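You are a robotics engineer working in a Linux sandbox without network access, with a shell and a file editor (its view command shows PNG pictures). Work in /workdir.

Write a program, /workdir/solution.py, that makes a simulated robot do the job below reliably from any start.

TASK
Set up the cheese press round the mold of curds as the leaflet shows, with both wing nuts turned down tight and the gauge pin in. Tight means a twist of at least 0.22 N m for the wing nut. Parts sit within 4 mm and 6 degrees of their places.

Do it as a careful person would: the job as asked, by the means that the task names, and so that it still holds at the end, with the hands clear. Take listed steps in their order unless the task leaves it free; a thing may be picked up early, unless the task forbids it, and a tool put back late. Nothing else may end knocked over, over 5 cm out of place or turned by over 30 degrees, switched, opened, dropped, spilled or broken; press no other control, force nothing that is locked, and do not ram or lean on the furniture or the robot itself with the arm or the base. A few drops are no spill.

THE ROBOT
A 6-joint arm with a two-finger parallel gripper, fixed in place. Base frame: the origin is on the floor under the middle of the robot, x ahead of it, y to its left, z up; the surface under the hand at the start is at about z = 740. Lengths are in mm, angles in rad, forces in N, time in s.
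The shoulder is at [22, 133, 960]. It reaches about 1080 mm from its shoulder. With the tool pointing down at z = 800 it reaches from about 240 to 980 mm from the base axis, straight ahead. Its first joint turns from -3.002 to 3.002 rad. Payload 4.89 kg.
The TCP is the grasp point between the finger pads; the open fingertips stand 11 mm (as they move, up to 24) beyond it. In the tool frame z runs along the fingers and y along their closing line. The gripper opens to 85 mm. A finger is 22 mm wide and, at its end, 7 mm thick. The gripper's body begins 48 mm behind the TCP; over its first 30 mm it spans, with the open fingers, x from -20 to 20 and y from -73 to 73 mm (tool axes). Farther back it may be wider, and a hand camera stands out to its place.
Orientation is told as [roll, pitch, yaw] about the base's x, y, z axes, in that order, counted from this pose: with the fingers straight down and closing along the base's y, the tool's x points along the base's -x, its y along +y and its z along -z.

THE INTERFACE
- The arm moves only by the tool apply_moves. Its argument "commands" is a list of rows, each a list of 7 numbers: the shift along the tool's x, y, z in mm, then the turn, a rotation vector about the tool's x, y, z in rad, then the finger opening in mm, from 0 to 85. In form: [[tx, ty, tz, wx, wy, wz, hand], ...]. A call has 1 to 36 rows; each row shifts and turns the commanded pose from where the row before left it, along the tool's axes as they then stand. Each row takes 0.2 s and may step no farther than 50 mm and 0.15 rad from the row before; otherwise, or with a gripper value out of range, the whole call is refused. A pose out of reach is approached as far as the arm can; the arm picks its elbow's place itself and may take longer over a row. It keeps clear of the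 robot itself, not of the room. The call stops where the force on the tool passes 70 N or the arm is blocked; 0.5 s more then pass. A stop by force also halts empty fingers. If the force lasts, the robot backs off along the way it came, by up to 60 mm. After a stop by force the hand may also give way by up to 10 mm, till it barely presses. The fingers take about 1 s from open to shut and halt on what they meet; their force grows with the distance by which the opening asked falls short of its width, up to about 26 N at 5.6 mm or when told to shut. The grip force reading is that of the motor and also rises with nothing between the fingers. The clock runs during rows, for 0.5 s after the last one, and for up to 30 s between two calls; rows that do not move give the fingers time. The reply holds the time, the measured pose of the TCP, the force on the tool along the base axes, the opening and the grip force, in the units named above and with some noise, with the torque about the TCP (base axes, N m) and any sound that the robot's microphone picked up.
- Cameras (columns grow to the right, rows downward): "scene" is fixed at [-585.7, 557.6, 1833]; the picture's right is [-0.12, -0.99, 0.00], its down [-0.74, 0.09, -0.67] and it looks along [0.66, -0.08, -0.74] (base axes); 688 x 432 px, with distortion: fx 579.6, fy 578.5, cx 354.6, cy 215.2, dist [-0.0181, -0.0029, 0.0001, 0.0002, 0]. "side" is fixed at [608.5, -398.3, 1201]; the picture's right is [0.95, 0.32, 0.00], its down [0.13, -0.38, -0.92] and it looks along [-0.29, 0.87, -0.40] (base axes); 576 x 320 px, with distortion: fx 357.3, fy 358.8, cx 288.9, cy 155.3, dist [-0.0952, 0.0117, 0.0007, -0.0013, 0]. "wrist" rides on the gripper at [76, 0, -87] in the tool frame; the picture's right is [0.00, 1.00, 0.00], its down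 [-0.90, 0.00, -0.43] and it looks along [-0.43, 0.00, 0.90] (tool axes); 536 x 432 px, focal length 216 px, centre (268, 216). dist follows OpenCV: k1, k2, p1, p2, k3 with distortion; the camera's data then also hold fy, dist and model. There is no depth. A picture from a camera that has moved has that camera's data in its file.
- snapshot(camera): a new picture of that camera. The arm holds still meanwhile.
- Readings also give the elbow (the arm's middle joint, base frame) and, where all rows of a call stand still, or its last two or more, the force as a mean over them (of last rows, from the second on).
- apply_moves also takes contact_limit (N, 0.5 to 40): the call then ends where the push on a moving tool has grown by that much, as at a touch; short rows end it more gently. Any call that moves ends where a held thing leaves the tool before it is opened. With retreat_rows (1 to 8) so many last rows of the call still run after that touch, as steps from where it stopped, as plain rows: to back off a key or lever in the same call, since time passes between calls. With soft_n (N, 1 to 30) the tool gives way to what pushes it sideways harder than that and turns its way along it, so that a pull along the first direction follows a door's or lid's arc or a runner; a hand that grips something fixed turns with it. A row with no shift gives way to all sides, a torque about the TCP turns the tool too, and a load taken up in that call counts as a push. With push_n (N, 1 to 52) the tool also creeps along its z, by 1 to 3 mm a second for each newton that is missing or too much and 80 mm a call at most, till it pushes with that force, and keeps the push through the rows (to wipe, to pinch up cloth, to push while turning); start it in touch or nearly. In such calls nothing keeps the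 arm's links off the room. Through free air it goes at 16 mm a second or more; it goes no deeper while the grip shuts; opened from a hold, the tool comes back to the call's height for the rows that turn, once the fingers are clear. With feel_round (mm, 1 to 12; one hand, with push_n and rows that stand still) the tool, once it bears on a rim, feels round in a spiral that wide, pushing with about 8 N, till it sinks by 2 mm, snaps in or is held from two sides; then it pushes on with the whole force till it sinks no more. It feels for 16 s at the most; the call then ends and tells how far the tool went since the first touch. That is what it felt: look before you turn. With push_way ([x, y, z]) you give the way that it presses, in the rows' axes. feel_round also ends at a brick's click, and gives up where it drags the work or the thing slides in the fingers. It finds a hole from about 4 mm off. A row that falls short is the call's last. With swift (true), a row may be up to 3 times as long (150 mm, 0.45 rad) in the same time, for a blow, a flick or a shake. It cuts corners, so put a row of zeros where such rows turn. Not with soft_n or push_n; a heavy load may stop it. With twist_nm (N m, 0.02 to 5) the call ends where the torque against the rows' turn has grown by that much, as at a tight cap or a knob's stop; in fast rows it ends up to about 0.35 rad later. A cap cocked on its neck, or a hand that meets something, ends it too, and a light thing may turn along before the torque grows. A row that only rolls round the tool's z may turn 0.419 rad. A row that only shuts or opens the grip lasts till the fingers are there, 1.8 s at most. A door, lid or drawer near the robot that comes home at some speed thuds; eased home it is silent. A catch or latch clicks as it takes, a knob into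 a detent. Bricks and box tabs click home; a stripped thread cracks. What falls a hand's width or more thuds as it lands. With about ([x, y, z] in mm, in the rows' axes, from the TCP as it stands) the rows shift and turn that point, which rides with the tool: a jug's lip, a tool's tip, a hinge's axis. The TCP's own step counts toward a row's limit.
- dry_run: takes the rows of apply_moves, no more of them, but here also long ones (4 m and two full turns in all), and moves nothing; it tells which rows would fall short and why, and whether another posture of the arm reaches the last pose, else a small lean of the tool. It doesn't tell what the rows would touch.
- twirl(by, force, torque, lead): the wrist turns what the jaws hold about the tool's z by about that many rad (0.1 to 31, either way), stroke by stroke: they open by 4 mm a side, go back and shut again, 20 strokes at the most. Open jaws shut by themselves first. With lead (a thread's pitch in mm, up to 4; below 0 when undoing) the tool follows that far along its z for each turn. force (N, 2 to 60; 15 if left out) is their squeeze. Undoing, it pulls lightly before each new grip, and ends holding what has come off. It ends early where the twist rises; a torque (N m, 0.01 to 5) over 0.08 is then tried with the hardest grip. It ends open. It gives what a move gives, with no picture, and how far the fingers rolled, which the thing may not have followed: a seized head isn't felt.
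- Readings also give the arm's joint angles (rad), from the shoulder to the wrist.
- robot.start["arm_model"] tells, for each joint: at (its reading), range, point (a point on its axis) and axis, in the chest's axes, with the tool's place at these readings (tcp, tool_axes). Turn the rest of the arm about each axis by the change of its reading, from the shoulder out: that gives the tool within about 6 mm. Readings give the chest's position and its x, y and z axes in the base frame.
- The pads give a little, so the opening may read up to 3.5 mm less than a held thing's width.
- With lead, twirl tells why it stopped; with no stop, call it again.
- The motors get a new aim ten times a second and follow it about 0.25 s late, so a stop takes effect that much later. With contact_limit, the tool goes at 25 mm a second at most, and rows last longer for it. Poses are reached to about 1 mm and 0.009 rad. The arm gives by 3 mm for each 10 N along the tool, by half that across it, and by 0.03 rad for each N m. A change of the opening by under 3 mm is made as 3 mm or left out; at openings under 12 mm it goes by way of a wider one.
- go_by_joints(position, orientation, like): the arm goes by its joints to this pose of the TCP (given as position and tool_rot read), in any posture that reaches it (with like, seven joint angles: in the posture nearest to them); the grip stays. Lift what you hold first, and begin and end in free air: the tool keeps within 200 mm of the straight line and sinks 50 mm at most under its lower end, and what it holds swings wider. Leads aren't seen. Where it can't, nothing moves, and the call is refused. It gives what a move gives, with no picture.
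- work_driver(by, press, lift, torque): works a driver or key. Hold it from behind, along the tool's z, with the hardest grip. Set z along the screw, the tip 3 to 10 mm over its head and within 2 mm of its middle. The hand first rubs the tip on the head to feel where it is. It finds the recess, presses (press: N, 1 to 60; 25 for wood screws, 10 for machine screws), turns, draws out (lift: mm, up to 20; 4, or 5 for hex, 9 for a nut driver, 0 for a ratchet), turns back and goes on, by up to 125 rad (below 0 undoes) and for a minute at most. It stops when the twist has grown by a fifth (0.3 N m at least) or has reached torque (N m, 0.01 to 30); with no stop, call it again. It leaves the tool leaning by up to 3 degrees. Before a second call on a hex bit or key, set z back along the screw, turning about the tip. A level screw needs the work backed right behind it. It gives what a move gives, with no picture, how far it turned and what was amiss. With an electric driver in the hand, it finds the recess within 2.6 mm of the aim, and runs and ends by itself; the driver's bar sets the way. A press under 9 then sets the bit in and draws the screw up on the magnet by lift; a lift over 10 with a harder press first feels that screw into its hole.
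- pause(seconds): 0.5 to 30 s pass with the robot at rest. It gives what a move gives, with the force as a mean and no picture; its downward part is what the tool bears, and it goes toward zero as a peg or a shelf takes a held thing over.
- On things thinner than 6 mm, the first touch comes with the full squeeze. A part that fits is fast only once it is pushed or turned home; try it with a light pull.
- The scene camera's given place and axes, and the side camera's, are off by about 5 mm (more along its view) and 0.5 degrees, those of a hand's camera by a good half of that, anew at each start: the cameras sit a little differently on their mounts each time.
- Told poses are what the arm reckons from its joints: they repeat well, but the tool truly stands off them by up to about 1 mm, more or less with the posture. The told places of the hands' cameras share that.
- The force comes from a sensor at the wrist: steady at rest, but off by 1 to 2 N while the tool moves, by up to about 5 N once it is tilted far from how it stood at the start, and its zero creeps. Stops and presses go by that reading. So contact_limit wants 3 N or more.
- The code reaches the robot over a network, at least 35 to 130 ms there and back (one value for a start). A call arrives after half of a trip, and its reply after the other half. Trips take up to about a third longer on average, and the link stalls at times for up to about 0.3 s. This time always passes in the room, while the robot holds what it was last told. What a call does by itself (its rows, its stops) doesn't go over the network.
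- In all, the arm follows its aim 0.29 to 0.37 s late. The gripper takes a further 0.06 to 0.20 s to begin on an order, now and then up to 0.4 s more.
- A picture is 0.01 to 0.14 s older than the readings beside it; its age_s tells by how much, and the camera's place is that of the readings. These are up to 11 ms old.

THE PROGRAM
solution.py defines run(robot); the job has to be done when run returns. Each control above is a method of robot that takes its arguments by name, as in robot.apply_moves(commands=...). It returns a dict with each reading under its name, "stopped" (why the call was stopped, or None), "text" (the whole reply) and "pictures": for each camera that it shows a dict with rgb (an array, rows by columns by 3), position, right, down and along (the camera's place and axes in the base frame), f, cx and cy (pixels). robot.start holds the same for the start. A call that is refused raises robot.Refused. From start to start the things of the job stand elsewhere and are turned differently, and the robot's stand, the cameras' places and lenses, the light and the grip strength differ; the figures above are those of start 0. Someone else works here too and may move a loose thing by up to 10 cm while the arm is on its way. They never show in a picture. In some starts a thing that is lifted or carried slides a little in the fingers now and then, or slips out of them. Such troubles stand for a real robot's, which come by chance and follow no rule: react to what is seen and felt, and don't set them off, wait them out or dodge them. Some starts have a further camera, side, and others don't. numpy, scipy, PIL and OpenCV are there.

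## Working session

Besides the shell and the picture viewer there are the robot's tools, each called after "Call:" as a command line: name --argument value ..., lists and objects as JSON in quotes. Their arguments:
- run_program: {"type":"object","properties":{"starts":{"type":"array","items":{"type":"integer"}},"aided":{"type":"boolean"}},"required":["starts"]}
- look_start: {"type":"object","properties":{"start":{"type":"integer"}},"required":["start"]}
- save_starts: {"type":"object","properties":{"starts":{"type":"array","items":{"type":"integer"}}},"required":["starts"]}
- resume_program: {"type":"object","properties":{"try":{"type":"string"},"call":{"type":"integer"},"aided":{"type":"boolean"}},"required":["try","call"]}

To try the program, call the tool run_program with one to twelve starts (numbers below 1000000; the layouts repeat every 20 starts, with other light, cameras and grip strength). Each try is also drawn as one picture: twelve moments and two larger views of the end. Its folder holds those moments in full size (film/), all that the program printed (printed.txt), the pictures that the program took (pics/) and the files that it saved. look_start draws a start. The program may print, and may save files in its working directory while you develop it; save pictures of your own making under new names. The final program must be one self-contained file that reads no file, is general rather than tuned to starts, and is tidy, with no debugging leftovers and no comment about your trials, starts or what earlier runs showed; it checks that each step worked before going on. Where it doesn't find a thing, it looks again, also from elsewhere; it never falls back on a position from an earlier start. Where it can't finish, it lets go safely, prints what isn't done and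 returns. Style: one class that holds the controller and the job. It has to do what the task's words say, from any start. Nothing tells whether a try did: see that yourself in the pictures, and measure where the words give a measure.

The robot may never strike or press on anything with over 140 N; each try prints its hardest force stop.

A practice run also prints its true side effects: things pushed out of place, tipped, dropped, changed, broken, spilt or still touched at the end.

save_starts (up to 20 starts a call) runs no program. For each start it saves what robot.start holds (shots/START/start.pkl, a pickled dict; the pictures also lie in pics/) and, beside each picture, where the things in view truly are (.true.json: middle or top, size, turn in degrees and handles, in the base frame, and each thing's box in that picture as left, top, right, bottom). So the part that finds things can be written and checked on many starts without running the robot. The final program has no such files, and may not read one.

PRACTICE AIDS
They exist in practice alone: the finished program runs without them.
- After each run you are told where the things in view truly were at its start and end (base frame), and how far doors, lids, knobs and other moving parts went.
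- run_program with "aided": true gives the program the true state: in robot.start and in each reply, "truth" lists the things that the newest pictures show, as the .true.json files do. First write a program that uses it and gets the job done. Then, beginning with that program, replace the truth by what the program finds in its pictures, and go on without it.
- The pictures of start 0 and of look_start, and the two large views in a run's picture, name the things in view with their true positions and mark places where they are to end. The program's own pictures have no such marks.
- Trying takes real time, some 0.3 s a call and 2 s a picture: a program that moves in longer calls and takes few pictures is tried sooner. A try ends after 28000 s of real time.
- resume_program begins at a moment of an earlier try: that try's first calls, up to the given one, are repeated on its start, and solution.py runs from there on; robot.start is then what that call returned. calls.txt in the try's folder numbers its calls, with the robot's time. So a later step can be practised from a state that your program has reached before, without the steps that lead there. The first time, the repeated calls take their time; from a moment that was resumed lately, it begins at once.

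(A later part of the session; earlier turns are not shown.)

```bash
cd /workdir; cat src/6_search.py src/8_job.py
```

```text
    # ------------------------------------------------------------------------ getting one's bearings

    def spot(self, kind, views, area, floor):
        """The base or the mat as it best suits the views of an area."""
        fits = [fit(PARTS[kind], frame, views, LEVEL, reaches=(4, 3, 2, 1.4, 1))
                for frame in likely_poses(kind, views, area, floor)]
        return max((self.judged(kind, facing_away(frame), views) for frame in fits), key=lambda thing: thing.seen)

    def find_base(self):
        """Finds the base roughly: in the scene camera's picture, or else from above."""
        self.shift(max(0, self.table + 350 - self.tool()[2, 3]) * Z)
        high, area = self.tool(), chart(pose(), (1100, 1100), 4.0)
        for angle in (None, 0, 0.6, -0.6, 1.2, -1.2):
            if angle is not None:
                self.travel(pose(axes=turn(angle * Z)) @ high)
            picture = self.snap("scene" if angle is None else "wrist")
            self.base = self.spot("base", [make_view(picture, told_camera(picture))], area, self.table + MAT)
            if self.base.sure:
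                self.things = [self.base]
                return
        raise Setback("the base is nowhere to be seen")

    def calibrate_camera(self):
        """Finds the base exactly, and on it the hand camera's true pose; returns the views taken."""
        pictures, mounts, away = [], [], heading(self.base.pose[:3, 1])
        self.opening = 85.0
        for yaw, pitch in ((1.5, 0), (-1.5, 0), (0, -0.4), (0, 0.35)):
            self.travel(pose(carry(self.base.pose, (0, -70, 282)), tool_axes(away + yaw, pitch)))
            pictures.append(self.snap())
            mounts.append(inverse(self.tool()) @ told_camera(pictures[-1]))
        mount = np.mean(mounts, axis=0)
        self.mount = pose(mount[:3, 3], Rotation.from_matrix(mount[:3, :3]).as_matrix())
        self.mount_error = np.eye(4)
        views = [self.view(picture) for picture in pictures]
        calibrate_roughly(views)
        self.base.pose = self.spot("base", views, chart(self.base.pose, (280, 240), 3.0), self.table + MAT).pose
        calibrate(views, self.base)
        if min(agreement(self.base.part, self.base.pose, [view]) for view in views) < 0.5:
            raise Setback("the hand camera's pictures of the base don't agree")
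        self.touch_board()
        calibrate(views, self.base)
        self.mount_error = inverse(told_camera(pictures[0])) @ views[0].camera
        return views

    def touch_board(self):
        """Feels how high the base's top is."""
        self.opening = 20.0
        self.travel(pose(carry(self.base.pose, (0, 0, 50)), tool_axes(heading(self.base.pose[:3, 1]))))
        touched = self.feel(-45 * Z)
        top = self.tool()[2, 3] - fingertip(20)
        self.shift(40 * Z)
        if not touched:
            raise Setback("the base's top can't be felt")
        self.base.pose[2, 3], self.table = top, top - BOARD - MAT

    def survey(self, views):
        """Finds the mat and all the parts."""
        mat = self.spot("mat", views, chart(self.base.pose, (560, 320), 4.0), self.table)
        if not mat.sure:
            raise Setback("the mat is nowhere to be seen")
        self.mat, frame = mat, mat.pose
        self.things.append(make_thing("leaflet", frame @ pose((-110, 195, -MAT), turn(-0.52 * X))))
        views += self.overview()
        self.mat.pose = fit(self.mat.part, frame, views, LEVEL)
        self.search(LARGE + SMALL, views)

    def overview(self):
        """Views of the whole mat and the table round it, each time from other places."""
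        self.vantages = self.vantages[1:] + self.vantages[:1]
        return [view for x in (-330, -170, 20, 220, 400)
                for view in self.look_at(carry(self.mat.pose, (x, -70, 0)), self.vantages[-1:], 235)]

    def follow_base(self):
        """Finds the base anew, with all that is on it; tells whether it has moved."""
        before = self.base.pose
        views = self.look_at(before[:3, 3], ((-40, 90), (-40, -90)), 300)
        stack, fits = [thing for thing in self.things if thing.step], []
        for frame in likely_poses("base", views, chart(before, (280, 240), 3.0), self.table + MAT):
            frame = facing_away(frame)
            blockers = [(thing.part.solids, frame @ inverse(before) @ thing.pose) for thing in stack]
            masked = [behind(view, blockers) for view in views]
            frame = fit(self.base.part, frame, masked, LEVEL)
            fits.append((agreement(self.base.part, frame, masked), frame))
        seen, frame = max(fits, key=lambda item: item[0])
        if seen < 0.35:
            raise Setback("the base is no longer to be seen")
        for thing in stack + [self.base]:
            thing.pose = frame @ inverse(before) @ thing.pose
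        return np.linalg.norm(carry(frame, ROD_X * X) - carry(before, ROD_X * X)) > 3

    # ------------------------------------------------------------------------ finding things

    def known(self, kind):
        return [thing for thing in self.things if thing.kind == kind]

    def missing(self, kinds):
        return [kind for kind in kinds if len(self.known(kind)) < sum(step.kind == kind for step in STEPS)]

    def unmasked(self, views):
        """The views without what the known things hide."""
        blockers = [(thing.part.solids, thing.pose) for thing in self.others(self.held) + [self.mat]]
        return [behind(view, blockers) for view in views]

    def best_views(self, views, place, count=4):
        """The nearest of the views that show a place, with the known things in the way."""
        probes = place + grid(10, 10)
        views = [view for view in self.among(views, place) if visible(view, probes).mean() > 0.5]
        return sorted(views, key=lambda view: np.linalg.norm(view.camera[:3, 3] - place))[:count]

    def judged(self, kind, frame, views):
        """A thing at a pose, with how well the views bear it out."""
        thing = make_thing(kind, frame)
        thing.seen, thing.evidence = agreement(thing.part, frame, views), evidence(thing.part, frame, views)
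        if kind in SMALL + BARS:
            thing.sure = thing.evidence > 34 and cross_evidence(thing.part, frame, views) > 5
        else:
            thing.sure = thing.seen > 0.42
        if kind in BARS:
            thing.sure = thing.sure and thing.seen > 0.55 and is_red(frame, views) == (kind == "top bar")
        return thing

    def identify(self, kind, views, guess, reach, rests=None):
        """A thing of this kind as it best suits the views, near a level guess of where it rests.

        It is taken to stand or lie squarely on a floor, unless it plainly leans.
        """
        place, part = guess[:3, 3] * (1, 1, 0), PARTS[kind]
        floors = np.unique(self.floor(place + grid(part.radius + 4, part.radius / 2)))
        guesses = [pose(place + floors[-1] * Z, guess[:3, :3]) @ rest for rest in rests or RESTING[kind]]
        frame = best_pose(part, guesses, views, np.vstack([grid(reach, 2.0) + z * Z for z in floors - floors[-1]]))
        free, axis = self.judged(kind, frame, views), frame[:3, 2]
        if abs(axis[2]) > 0.4:
            square, slack = pose((*frame[:2, 3], 0), turn(heading(frame[:3, 0]) * Z)) @ RESTING[kind][0], LEVEL
        else:
            square, slack = pose(frame[:3, 3] * (1, 1, 0), swing(axis, axis * (1, 1, 0)) @ frame[:3, :3]), LYING
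            square[2, 3] = -carry(square, part.skin)[:, 2].min()
        squares = [fit(part, shifted(square, z * Z), views, slack, turn(heading(axis) * Z))
                   for z in floors if free.evidence > 10]
        if kind == "spring":
            squares = [frame for frame in squares if slack is LEVEL] + [
                fit(part, lying_spring(views, place + z * Z), views, (0.3, 0.3, 0.01, 1e-3, 1e-3, 0.01)) for z in floors]
        return max([free] + [self.judged(kind, frame, views) for frame in squares],
                   key=lambda thing: thing.evidence * (0.8 if thing is free else 1))

    def scan_large(self, views, area):
        """Takes note of the missing parts that the views show standing upright in an area."""
        for kind in self.missing(LARGE + ("pin",)):
            found = []
            for guess in likely_poses(kind, self.unmasked(views), area, self.table + MAT, 6):
                near = self.best_views(views, guess[:3, 3] + 8 * Z)
                if len(near) > 1:
                    found.append(self.identify(kind, near, guess, 10, RESTING[kind][:1] * (kind == "pin")))
            found = [thing for thing in found if thing.sure]
            if found:
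                self.things.append(max(found, key=lambda thing: thing.evidence))
                if kind == "pin" and not self.known("stand"):
                    self.things.append(make_thing("stand", pose(carry(self.things[-1].pose, -66 * Z))))

    def leads(self, views, area, *hints):
        """Places where the views show something small that isn't known, or not by the time it comes up."""
        z = self.floor(area.cells.reshape(-1, 3)).reshape(area.cells.shape[:2]) + 6
        for place in (*hints, *likely_places(self.unmasked(views), area, z)):
            if np.linalg.norm(self.obstacles() - place, axis=1).min() > 9:
                yield place

    def scan(self, views, place):
        """Takes note of the missing parts that close views show around a place."""
        self.scan_large(views, chart(pose(place), (230, 230)))
        for lead in islice(self.leads(views, chart(pose(place, self.mat.pose[:3, :3]), (135, 135), 3.0), place), 9):
            near = self.best_views(views, lead)
            if self.missing(SMALL) and len(near) > 1:
                kinds = [kind for kind in SMALL if kind != "pin" or self.missing([kind])]
                best = max((self.identify(kind, near, pose(lead), 8) for kind in kinds),
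                           key=lambda thing: thing.evidence)
                self.things += [best] * bool(best.sure)

    def search(self, kinds, views):
        """Follows up an overview with close looks, till no part of these kinds is missing."""
        area, visited = chart(self.mat.pose @ pose(-40 * Y), (540, 210), 3.0), []
        self.scan_large(views, area)
        for place in self.leads(views, area):
            if not self.missing(kinds):
                return
            if all(flat_distance(place, other) > 25 for other in visited):
                visited.append(place)
                close = self.look_at(place)
                if len(close) > 1:
                    self.scan(close, place)

    def find(self, kind):
        """A part of this kind that is still to be placed, just as it lies now."""
        for _ in range(4):
            if all(thing.step for thing in self.known(kind)):
                self.search([kind], self.overview())
            old = next((thing for thing in self.known(kind) if not thing.step), None)
            if old is None:
                break
            place = old.pose[:3, 3]
            views = self.look_at(place)
            self.things = self.others(old)
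            if len(views) > 1:
                near = self.among(views, place)
                lying = self.identify(kind, near, pose(place, turn(heading(old.pose[:3, 0]) * Z)), 6)
                as_was = self.judged(kind, fit(old.part, old.pose, near), near)
                thing = max((lying, as_was), key=lambda one: (one.sure, one.evidence * (1 if one is lying else 0.7)))
                if thing.sure:
                    self.things.append(thing)
                    return thing
                self.scan(views, place)
        raise Setback(f"the {kind} is nowhere to be seen")

    # ------------------------------------------------------------------------ tightening

    def stroke(self, nut):
        """Pinches a nut's hub and turns it by half a turn, or till it is tight.

        The pads slip on the hub before they drive the wings, which gives warning of the seat.
        From there it goes in steps so small that the twist can't pass its peak.
        """
        zero, first = self.reading["torque"][2], self.joints()[5]
        last, started = min(first + np.pi, self.arm.limits[5, 1] - 0.15), nut.turned > RUN / 2
        self.opening, twist, enough = HUB - 8, 0.0, TIGHT if started else 0.3
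        if nut.turned + last - first < RUN + 0.2:
            self.roll(last - first, PITCH, twist_nm=0.4 if started else 0.15)
        elif nut.stiff:
            self.set_fingers(HUB - 8)
        else:
            self.roll(last - first, PITCH, 0.1, twist_nm=0.12)
        while self.holding():
            twist = self.reading["torque"][2] - zero
            if twist >= enough or self.joints()[5] > last - 0.05:
                break
            self.glide(self.tool() @ pose(axes=turn(min(0.12, (PEAK - twist) / STIFFNESS) * Z)))
        cocked = twist >= enough and not started
        if cocked:
            self.roll(max(-1.5, -2.9 - self.joints()[5]))
        angle = self.joints()[5] - first
        nut.turned, nut.stiff, nut.tight = nut.turned + angle, twist > 0.1, started and twist >= TIGHT
        nut.pose = nudged(nut.pose, np.r_[0, 0, -PITCH * angle / (2 * np.pi), 0, 0, -angle])
        nut.pose[2, 3] = max(nut.pose[2, 3], self.base.pose[2, 3] + ROD_TOP)
        if cocked:
            raise Setback("the nut jams on its thread")

    def turn_down(self, nut):
        """Turns a nut a few times to start it, and later by a single turn, so that the other one keeps up."""
        place = nut.pose[:3, 3] + (fingertip(HUB) + 13) * Z
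        tools = [pose(place, tool_axes(heading(side * nut.pose[:3, 0]))) for side in (1, -1)]
        tool = min(tools, key=lambda tool: np.inf if self.posture(tool) is None else self.posture(tool)[5])
        self.opening = 48.0
        self.travel(tool)
        self.align(tool)
        if self.feel(-18 * Z, 3.0, 5.0):
            raise Setback("something is in the way of the fingers")
        for left in reversed(range(2 if nut.turned > RUN / 2 else 6)):
            self.stroke(nut)
            there, self.opening = self.holding(), 48.0
            if nut.tight or not there or not left or self.joints()[5] < 0.15:
                break
            self.roll(-np.pi)
        self.set_fingers(48)
        self.shift(30 * Z)
        if not there and not self.follow_base() or nut.turned > 1.8 * RUN and not nut.tight:
            nut.step = None
            raise Setback("the nut hasn't taken hold on its rod")

    # ------------------------------------------------------------------------ the job

    def recover(self):
        """Frees the hand after a setback."""
        tool = self.tool()
        if self.held and self.holding():
            self.shift(10 * Z, 5.0)
            return self.lay_aside()
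        if self.held:
            place = carry(tool, self.grip[:3, 3])
            place[2] = self.floor(place[None])[0]
            self.held.pose = pose(place) @ RESTING[self.held.kind][0]
            self.held = self.grip = None
        self.set_fingers(max(self.opening, self.reading["grip_width"] + 6))
        self.feel(-30 * tool[:3, 2], 5.0, 10.0)

    def steps_left(self):
        done = [thing.step for thing in self.things]
        return [step for step in STEPS if step not in done]

    def advance(self):
        """Does the next thing that is due."""
        step, loose = self.steps_left()[0], [nut for nut in self.known("nut") if not nut.tight]
        if self.mat is None:
            self.find_base()
            self.survey(self.calibrate_camera())
        elif step.kind == "pin" and loose:
            self.turn_down(min(loose, key=lambda nut: nut.turned))
        else:
            self.install(step)

    def give_up(self, reason):
        """Lets go safely and tells what isn't done."""
        with suppress(Setback, self.robot.Refused):
            self.recover()
        if self.held:
            self.feel(-400 * Z, 3.0, 5.0)
            self.let_go()
        left = [step.kind for step in self.steps_left()]
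        print(f"Not finished, as {reason}. Not in place: {', '.join(left)}."
              + " The wing nuts are not tight." * (sum(nut.tight for nut in self.known("nut")) < 2))

    def work(self):
        """Goes through the leaflet; after a setback the step is tried anew."""
        setbacks, troubled = Counter(), False
        while self.steps_left():
            stage = len(self.steps_left())
            try:
                if troubled:
                    self.recover()
                self.advance()
                troubled = False
            except (Setback, self.robot.Refused) as setback:
                setbacks[stage], troubled = setbacks[stage] + 1, True
                if setbacks[stage] > 7:
                    self.give_up(setback)
                    break
        self.shift(max(0, self.table + 380 - self.tool()[2, 3]) * Z)


def run(robot):
    CheesePress(robot).work()
```

```bash
cd /workdir; cat src/2_parts.py src/5_control.py
```

```text
# ---------------------------------------------------------------------------- the parts and the hand

ROD_X, ROD_TOP, BOARD = 95.0, 176.0, 26.0     # the base's origin is the middle of its top face
MAT = 12.0                                    # the mat's thickness
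PITCH, HUB = 1.25, 16.6                       # of a nut's thread, and the width of its hub
RUN = 5 * 2 * np.pi                           # about how far a nut turns from its rod's tip to its seat
TIGHT, PEAK = 0.8, 1.3                        # N m; the collar's friction takes up much of the twist
STIFFNESS = 11.0                              # N m per rad, of the hand against a seated nut
SHOULDER = 31.0                               # how far under a rod's tip its thread ends

STEPS = [   # part, its place along the base, its height over the board, how far it is lowered in, its guide
    SimpleNamespace(kind=kind, x=x, height=height, drop=drop, guide=guide)
    for kind, places, height, drop, guide in [
        ("dish", [0], 11.7, 3, "base"),
        ("mold", [0], 37, 3, "dish"),
        ("follower", [0], 58.7, 25, "mold"),
        ("pusher", [0], 73, 19, "follower"),
        ("press bar", [0], 100, 84, "rod"),
        ("seat", [ROD_X, -ROD_X], 112, 68, "rod"),
        ("spring", [ROD_X, -ROD_X], 132, 60, "rod"),
        ("top bar", [0], 154, 28, "rod"),
        ("collar", [ROD_X, -ROD_X], 164, 16, "rod"),
        ("nut", [ROD_X, -ROD_X], 182.5, 4, "rod"),
        ("pin", [0], 180, 52, "top bar")]
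    for x in places]


def wing(side):
    corners = [(7.5, -7.7), (17, -4.5), (21, 3), (19.7, 9.8), (15.7, 10.3), (7.5, 1.0)]
    return prism(corners, -1.5, 1.5, np.c_[side * X, Z, -side * Y])


PARTS = {
    "base": shape([box((-130, 130), (-75, 75), (-BOARD, 0), 9), tube(66.3, 71.7, 0, 3)]
                  + [tube(0, 4, 0, ROD_TOP - 1, x) for x in (-ROD_X, ROD_X)], 5.0,
                  [(r, z, x) for x in (-ROD_X, ROD_X) for r, z in ((8, 2), (3, ROD_TOP))]),
    "dish": shape([tube(62, 65, -11, 11), tube(0, 63, -11, -8), tube(46, 49, -9, -5)], 4.0),
    "mold": shape([tube(42, 45, -32.5, 32.5), tube(0, 42, -32.5, 7)], 3.0),
    "follower": shape([tube(0, 40.8, -14.5, -6.5), tube(0, 12.5, -6.5, 14)], 2.5),
    "pusher": shape([tube(0, 27, -18, 18.5)], 2.5),
    "press bar": shape([box((-115, 115), (-17, 17), (-8, 8))], 4.0, [(4.6, 8, x) for x in (-ROD_X, ROD_X)]),
    "seat": shape([tube(4.8, 12.7, -3.2, 3.2)], 1.5),
    "spring": shape([tube(6.2, 8.5, -15, 15)], 1.5, [(8.5, z, 0) for z in range(-12, 13, 3)]),
    "top bar": shape([box((-115, 115), (-14, 14), (-6, 6))], 4.0, [(4.6, 6, -ROD_X), (5.5, 6, 0), (4.6, 6, ROD_X)]),
    "collar": shape([tube(4.8, 10.6, -3.3, 3.3)], 1.5),
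    "nut": shape([tube(4, 8.3, -10.5, 1.5), wing(1), wing(-1)], 1.5),
    "pin": shape([tube(0, 4.2, -73, -5), tube(0, 9, -5, 5.5)], 2.0, [(7.3, 7, 0)]),
    "stand": shape([tube(5.5, 16.5, -7, 7)], 2.0),
    "rod": shape([tube(0, 4, -60, -1)], 1.5, [(3, 0, 0)]),
    "mat": shape([box((-420, 420), (-160, 160), (-MAT, 0), 12)], 12.0),
    "leaflet": shape([box((-250, 250), (0, 6), (0, 300))], 20.0),
}


def fingertip(opening):
    """How far the fingertips stand beyond the TCP at this opening."""
    return np.sqrt(57.1 ** 2 - (opening / 2 - 5) ** 2) - 32.2


@lru_cache(maxsize=None)
def hand(opening):
    """The solids of the hand in the tool frame, and points on those that may come near a top."""
    tip, half = fingertip(opening), opening / 2
    solids = [box((38, 99), (-14, 14), (-124, -82)), box((-54, -28), (-16, 16), (-117, -80)),
              tube(0, 40, -200, -97), box((-20, 20), (-43, 43), (-98, -48))]
    for side in (1, -1):
        solids += [box((-11, 11), (side * half, side * (half + 7)), (tip - 38, tip)),
                   box((-8, 8), (side * (half + 5), side * (half + 14)), (tip - 38, tip - 9)),
                   box((-19, 19), (side * half, side * (half + 33)), (-50, tip - 36)),
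                   box((-19, 19), (side * 10, side * max(66, half + 33)), (-92, -48))]
    return SimpleNamespace(solids=solids, skin=np.vstack([rims(solid, 3.0) for solid in solids])[:, :3])


def open_pads():
    """The open finger pads, with the edges of them that the hand camera sees."""
    solids, edges = [], []
    for side in (1, -1):
        near, far, back, tip = side * 42.65, side * 49.3, -26.2, 10.3
        solids.append(box((-11, 11), (near, far), (back, tip)))
        path = [(-11, near, -12), (-11, near, tip), (11, near, tip), (11, far, tip),
                (11, far, back), (11, near, back), (11, near, tip)]
        edges += [line(a, b, 1.3) for a, b in zip(path, path[1:])]
    return shape(solids, 1.3, edges=edges)


def pinch(centre, closing, approach, width, depth, least=0.3, direct=True):
    """A way to take a part: the fingertips go so deep, and at least so deep, past the middle of the contacts.

    Only a direct pinch leaves the part free to be put in its place.
    """
    return SimpleNamespace(frame=pose(centre, np.c_[np.cross(closing, approach), closing, approach]),
                           width=width, depth=depth, least=least, direct=direct)


def across(z, width, depth):
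    """The pinches across a round part."""
    return [pinch(z * Z, way, -Z, width, depth) for way in ROUND]


def endways(z, width, approach):
    """The pinches of a part's two ends."""
    return [pinch(z * Z, side * Z, approach, width, 6, -3, False) for side in (1, -1)]


PADS = open_pads()
PLAIN_SPRING = shape(PARTS["spring"].solids, 1.5)     # without the coils, which from close by suggest a slant
ROUND = [bearing(angle) for angle in np.radians(np.arange(0, 360, 15))]
PINCHES = {
    "dish": [pinch(63.5 * side * way + 4 * Z, way, -Z, 4, 6) for way in ROUND for side in (1, -1)],
    "mold": [pinch(43.5 * side * way + 22 * Z, way, -Z, 4, 10) for way in ROUND for side in (1, -1)],
    "follower": across(5, 25, 8),
    "pusher": across(10, 54, 8),
    "press bar": [pinch(x * X, side * Y, -Z, 34, 6) for x in (0, 12, -12, 24, -24) for side in (1, -1)],
    "seat": across(0, 25.6, 6) + endways(0, 8, X),
    "spring": across(4, 17, 7) + endways(0, 32, X),
    "top bar": [pinch(x * X, side * Y, -Z, 28, 5) for x in (0, 12, -12, 24, -24) for side in (1, -1)],
    "collar": across(0, 21.6, 6) + endways(0, 8, X),
    "nut": ([pinch(3.5 * Z, side * X, -Z, 42, 6) for side in (1, -1)] + endways(-2.5, 15, Y)
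            + [pinch(-4.5 * Z, side * Y, -Z, HUB, 5, -1, False) for side in (1, -1)]),
    "pin": across(0, 18, 6),
}
LARGE = ("dish", "mold", "follower", "press bar", "top bar", "pusher")
SMALL = ("seat", "spring", "collar", "nut", "pin")
BARS = ("press bar", "top bar")
REVERSIBLE = ("seat", "spring", "collar")


def make_thing(kind, frame):
    """A part at a pose. Once it is in place it gets its step; the rest is a nut's progress."""
    return SimpleNamespace(kind=kind, part=PARTS[kind], pose=frame, step=None, turned=0.0, stiff=False, tight=False)


def resting(height, tilt=0, step=360, span=360, rolls=(0,)):
    """Poses of a part whose middle is so high over a top, with its axis tilted by so many degrees."""
    return [pose(height * Z, turn(yaw * Z) @ turn(np.radians(tilt) * X) @ turn(np.radians(roll) * Z))
            for yaw in np.radians(np.arange(0, span, step)) for roll in rolls]


RESTING = {     # how each part may lie about; the first pose is the upright one
    "mat": resting(MAT),
    "base": resting(BOARD),
    "dish": resting(11),
    "mold": resting(32.5),
    "follower": resting(14.5) + resting(12, 14, 45),
    "pusher": resting(19) + resting(15, 21, 45),
    "press bar": resting(8),
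    "top bar": resting(6),
    "pin": resting(73) + resting(9, 86, 6),
    "seat": resting(4) + resting(12.5, 48, 30) + resting(13, 90, 22.5, 180),
    "collar": resting(4) + resting(11, 48, 30) + resting(11, 90, 22.5, 180),
    "spring": resting(16) + resting(14, 68, 30),
    "nut": (resting(10.5, 0, 15, 180) + resting(8.5, 90, 15, rolls=(0, 18, -18)) + resting(9.5, 90, 30, rolls=(40, -40))
            + resting(10, 140, 20) + resting(10.5, 180, 15, 180)),
}
TELLTALE = {"mat": 0, "base": 1, "dish": 11, "mold": 32.5, "follower": -6.5, "pusher": 18.5,
            "press bar": 8, "top bar": 6, "pin": 6}       # the level of the edges that give a part away


# ---------------------------------------------------------------------------- the controller and the job

class CheesePress:
    """Drives the robot through the leaflet's steps."""

    def __init__(self, robot):
        self.robot, self.reading = robot, robot.start
        model = robot.start["arm_model"]
        self.turning = [i for i, axis in enumerate(model["axis"]) if any(axis)]
        at, limits, points, axes = (np.array(model[key], float)[self.turning]
                                    for key in ("at", "range", "point", "axis"))
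        self.arm = SimpleNamespace(
            at=at, limits=limits, points=points, axes=unit(axes),
            chest=pose(robot.start["chest position"], np.transpose(robot.start["chest axes"])),
            tool=pose(model["tcp"], Rotation.from_matrix(np.transpose(model["tool_axes"])).as_matrix()))
        self.opening = 85.0             # as last asked for
        self.table = 740.0              # the height of the table's top
        self.base = self.mat = None
        self.things = []                # all that is known to stand about
        self.held = self.grip = None    # the thing in the fingers, and its pose in the tool frame
        self.width = 0.0                # the opening that was read on taking it
        self.failed = []                # tool poses of grasps that didn't work
        self.vantages = [(0, 0), (70, 70), (70, -70)]
        self.mount = inverse(self.tool()) @ told_camera(robot.start["pictures"]["wrist"])
        self.mount_error = np.eye(4)

    # ------------------------------------------------------------------------ moving

    def tool(self):
        roll, pitch, yaw = self.reading["tool_rot"]
        return pose(self.reading["position"], tool_axes(yaw, pitch, roll))

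    def joints(self):
        return np.array(self.reading["joint angles"], float)[self.turning]

    def force(self):
        return np.array(self.reading.get("mean force", self.reading["ft_force"]))

    def send(self, poses, rest=0, **options):
        """Runs through poses, then stands still for some rows; tells why the call stopped, if it did."""
        rows, last = [], self.tool()
        for target in poses:
            step = inverse(last) @ target
            rows.append(np.r_[step[:3, 3], rotvec(step), self.opening].round(6).tolist())
            last = target
        rows += [[0.0] * 6 + [float(self.opening)]] * rest
        for first in range(0, len(rows), 36):
            self.reading = self.robot.apply_moves(commands=rows[first:first + 36], **options)
            stop = self.reading["stopped"] or next((key for key in self.reading if "out of reach" in key), None)
            if stop:
                return stop
        return None

    def follow(self, poses):
        """Runs through poses in free air and comes to rest."""
        stop = self.send(poses, rest=1)
        if stop:
            raise Setback(stop)

    def glide(self, goal, step=40.0, **options):
        """A straight move."""
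        return self.send(poses_between(self.tool(), goal, step), **options)

    def shift(self, by, step=40.0, **options):
        return self.glide(shifted(self.tool(), by), step, **options)

    def align(self, goal):
        """A short straight move that ends as near its goal as the arm's smallest steps allow."""
        self.follow(poses_between(self.tool(), goal))
        miss = np.r_[goal[:3, 3] - self.tool()[:3, 3], rotvec(goal @ inverse(self.tool()))]
        steps = np.round(0.9 * miss / SMALLEST)
        if steps.any():
            self.glide(nudged(self.tool(), steps * SMALLEST))

    def feel(self, by, step=1.0, limit=4.0):
        """A slow move that ends at a touch; tells whether it did."""
        return bool(self.shift(by, step, contact_limit=limit))

    def roll(self, angle, lead=0.0, step=0.4, **options):
        """Lets the fingers move, then rolls the tool about its z, following a thread of this lead."""
        return self.send([self.tool() @ pose(lead * part / (2 * np.pi) * Z, turn(part * Z))
                          for part in np.linspace(0, angle, 2 + int(abs(angle) / step))], **options)

    def set_fingers(self, opening):
        self.opening = float(np.clip(opening, 0, 85))
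        self.send([], rest=1)

    def holding(self):
        return self.reading["grip_width"] > self.opening + 1.5

    # ------------------------------------------------------------------------ keeping clear

    def obstacles(self, *ignore):
        """Points on all the things that the arm has to keep off."""
        return np.vstack([[(0, 0, -1e4)]] + [
            carry(thing.pose, thing.part.skin) for thing in self.others(self.held, *ignore)])

    def others(self, *ignore):
        return [thing for thing in self.things if not any(thing is other for other in ignore)]

    def mat_edge(self):
        """Points just under the mat's upper edge."""
        return carry(self.mat.pose, rims(self.mat.part.solids[0], 3.0, [-1.0])[:, :3])

    def floor(self, points):
        """The height of the board, the mat or the table under each point."""
        height = np.full(len(points), self.table)
        for thing in (self.mat, self.base):
            local = carry(inverse(thing.pose), points) * (1, 1, 0) - 5 * Z
            height[distance_to(thing.part.solids[:1], local) < 1.0] = thing.pose[2, 3]
        return height

    def headroom(self, tool, opening):
        """How far the hand is above the floor under it."""
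        points = carry(tool, hand(round(opening)).skin)
        return (points[:, 2] - self.floor(points)).min()

    def clearance(self, tool, opening, points, grip=None):
        """The narrowest gap between the points and the hand, with its load if a grip is given."""
        near = carry(inverse(tool), points[np.linalg.norm(points - tool[:3, 3], axis=1) < 210])
        gaps = distance_to(hand(round(opening)).solids, near)
        if grip is not None:
            gaps = np.minimum(gaps, distance_to(self.held.part.solids, carry(inverse(grip), near)))
        return gaps.min(initial=60.0)

    def arm_is_free(self, joints, points, margin=12.0):
        """Whether joint angles are within their limits and keep the arm's links off everything."""
        if not self.within_limits(joints):
            return False
        middles, radii = arm_balls(self.arm, joints)
        lowest = (middles[:, 2] - radii).min() - margin
        high = points[points[:, 2] > lowest]
        return lowest > self.table + MAT and not (len(high) and (cKDTree(high).query(middles)[0] < radii + margin).any())

    def within_limits(self, joints, margin=0.02):
        """Also keeps the wrist from lining up, and the elbow from folding it into the robot's body."""
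        return joints is not None and bool(
            ((joints > self.arm.limits[:, 0] + margin) & (joints < self.arm.limits[:, 1] - margin)).all()
            and abs(np.sin(joints[4])) > 0.25 and joints[2] < 2.72 - 2 * margin)

    def posture(self, tool):
        """The joint angles for a pose, elbow up as at the start, or None where it is out of reach."""
        joints = self.arm.at.copy()
        start = arm_pose(self.arm, joints)[0]
        joints[0] += heading(tool[:3, 3]) - heading(start[:3, 3])
        start = arm_pose(self.arm, joints)[0]
        level = pose(tool[:3, 3], swing(start[:3, 2], tool[:3, 2]) @ start[:3, :3])
        for stage in poses_between(start, level, 300)[2::3] + [level]:
            joints = arm_joints(self.arm, stage, joints)
            if joints is None:
                return None
        joints[5] = (joints[5] + rotvec(inverse(level) @ tool)[2] + np.pi) % (2 * np.pi) - np.pi
        return joints if self.within_limits(joints, 0.1) else None

    def way_to(self, goal, margin=16.0):
        """Poses of a free way to a goal: up, across and down, at the end of the arm's reach on a slant."""
        start, points = self.tool(), self.obstacles()
        openings = {round(self.reading["grip_width"])} | (set() if self.held else {round(self.opening)})

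        def gap(tool):
            return min(self.clearance(tool, opening, points, self.grip) for opening in openings)

        def free(way):
            joints = self.joints()
            for before, tool in zip([start] + way, way):
                joints = arm_joints(self.arm, tool, joints)
                upright = min(flat_distance(tool[:3, 3], end[:3, 3]) for end in (start, goal)) < 1
                if (not self.arm_is_free(joints, points, 6.0) or gap(tool) < (least if upright else margin)
                        or gap(shifted(tool, (before - tool)[:3, 3] / 2)) < least):
                    return False
            return True

        least = min(5.0, gap(start) - 1.5, gap(goal) - 1.5)
        for slant, height, long_way in product((0, 0.7), (125, 190, 260, 310, 370), (False, True)):
            over = [shifted(end, max(0, self.table + height - end[2, 3])
                            * (Z - slant * bearing(heading(end[:3, 3])) * (np.hypot(*end[:2, 3]) > 750)))
                    for end in (start, goal)]
            way = poses_between(*over, long_way=long_way)
            if over[0][2, 3] > start[2, 3]:
                way = poses_between(start, over[0]) + [over[0]] + way
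            if over[1][2, 3] > goal[2, 3]:
                way = way + [over[1]] + poses_between(over[1], goal)
            if free(way):
                return way
        return None

    def travel(self, goal):
        """Goes through free air to a pose and comes to rest there."""
        way = self.way_to(goal)
        if way is None:
            raise Setback("no free way for the arm")
        self.follow(way)

    # ------------------------------------------------------------------------ looking

    def snap(self, camera="wrist"):
        return self.robot.snapshot(camera=camera)["pictures"][camera]

    def view(self, picture=None):
        """A calibrated view of the hand camera, with the tool's pose at that moment."""
        picture = self.snap() if picture is None else picture
        told = told_camera(picture)
        tool = told @ inverse(self.mount)
        load = (self.held.part.solids, tool @ self.grip) if self.held else ([], tool)
        view = make_view(picture, told @ self.mount_error,
                         [(hand(round(self.reading["grip_width"])).solids[3:], tool), load])
        view.tool = tool
        return view

    def among(self, views, place, *ignore):
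        """The views with the known things around a place in the way."""
        near = [(thing.part.solids, thing.pose) for thing in self.others(self.held, *ignore) + [self.mat]
                if flat_distance(thing.pose[:3, 3], place) < thing.part.radius + 110]
        return [behind(view, near) for view in views]

    def look_at(self, place, spots=((70, 0), (-5, 65), (-5, -65)), lowest=105):
        """Views of a place from above; each spot is where it is to lie along the tool's x and y."""
        if not self.held:
            self.opening = 85.0
        views, points = [], self.obstacles()
        for spot in spots:
            for lift, swerve in product((0, 40, 85, 145), (0, 0.7, -0.7, 1.5, -1.5, 2.3, -2.3)):
                axes = tool_axes(heading(self.base.pose[:3, 1]) + swerve)
                tool = pose(place + (lowest + lift) * Z - axes @ (*spot, 0), axes)
                if (self.clearance(tool, 85, points, self.grip) > 18
                        and self.arm_is_free(self.posture(tool), points) and self.way_to(tool)):
                    self.travel(tool)
                    views.append(self.view())
                    break
        return views
```

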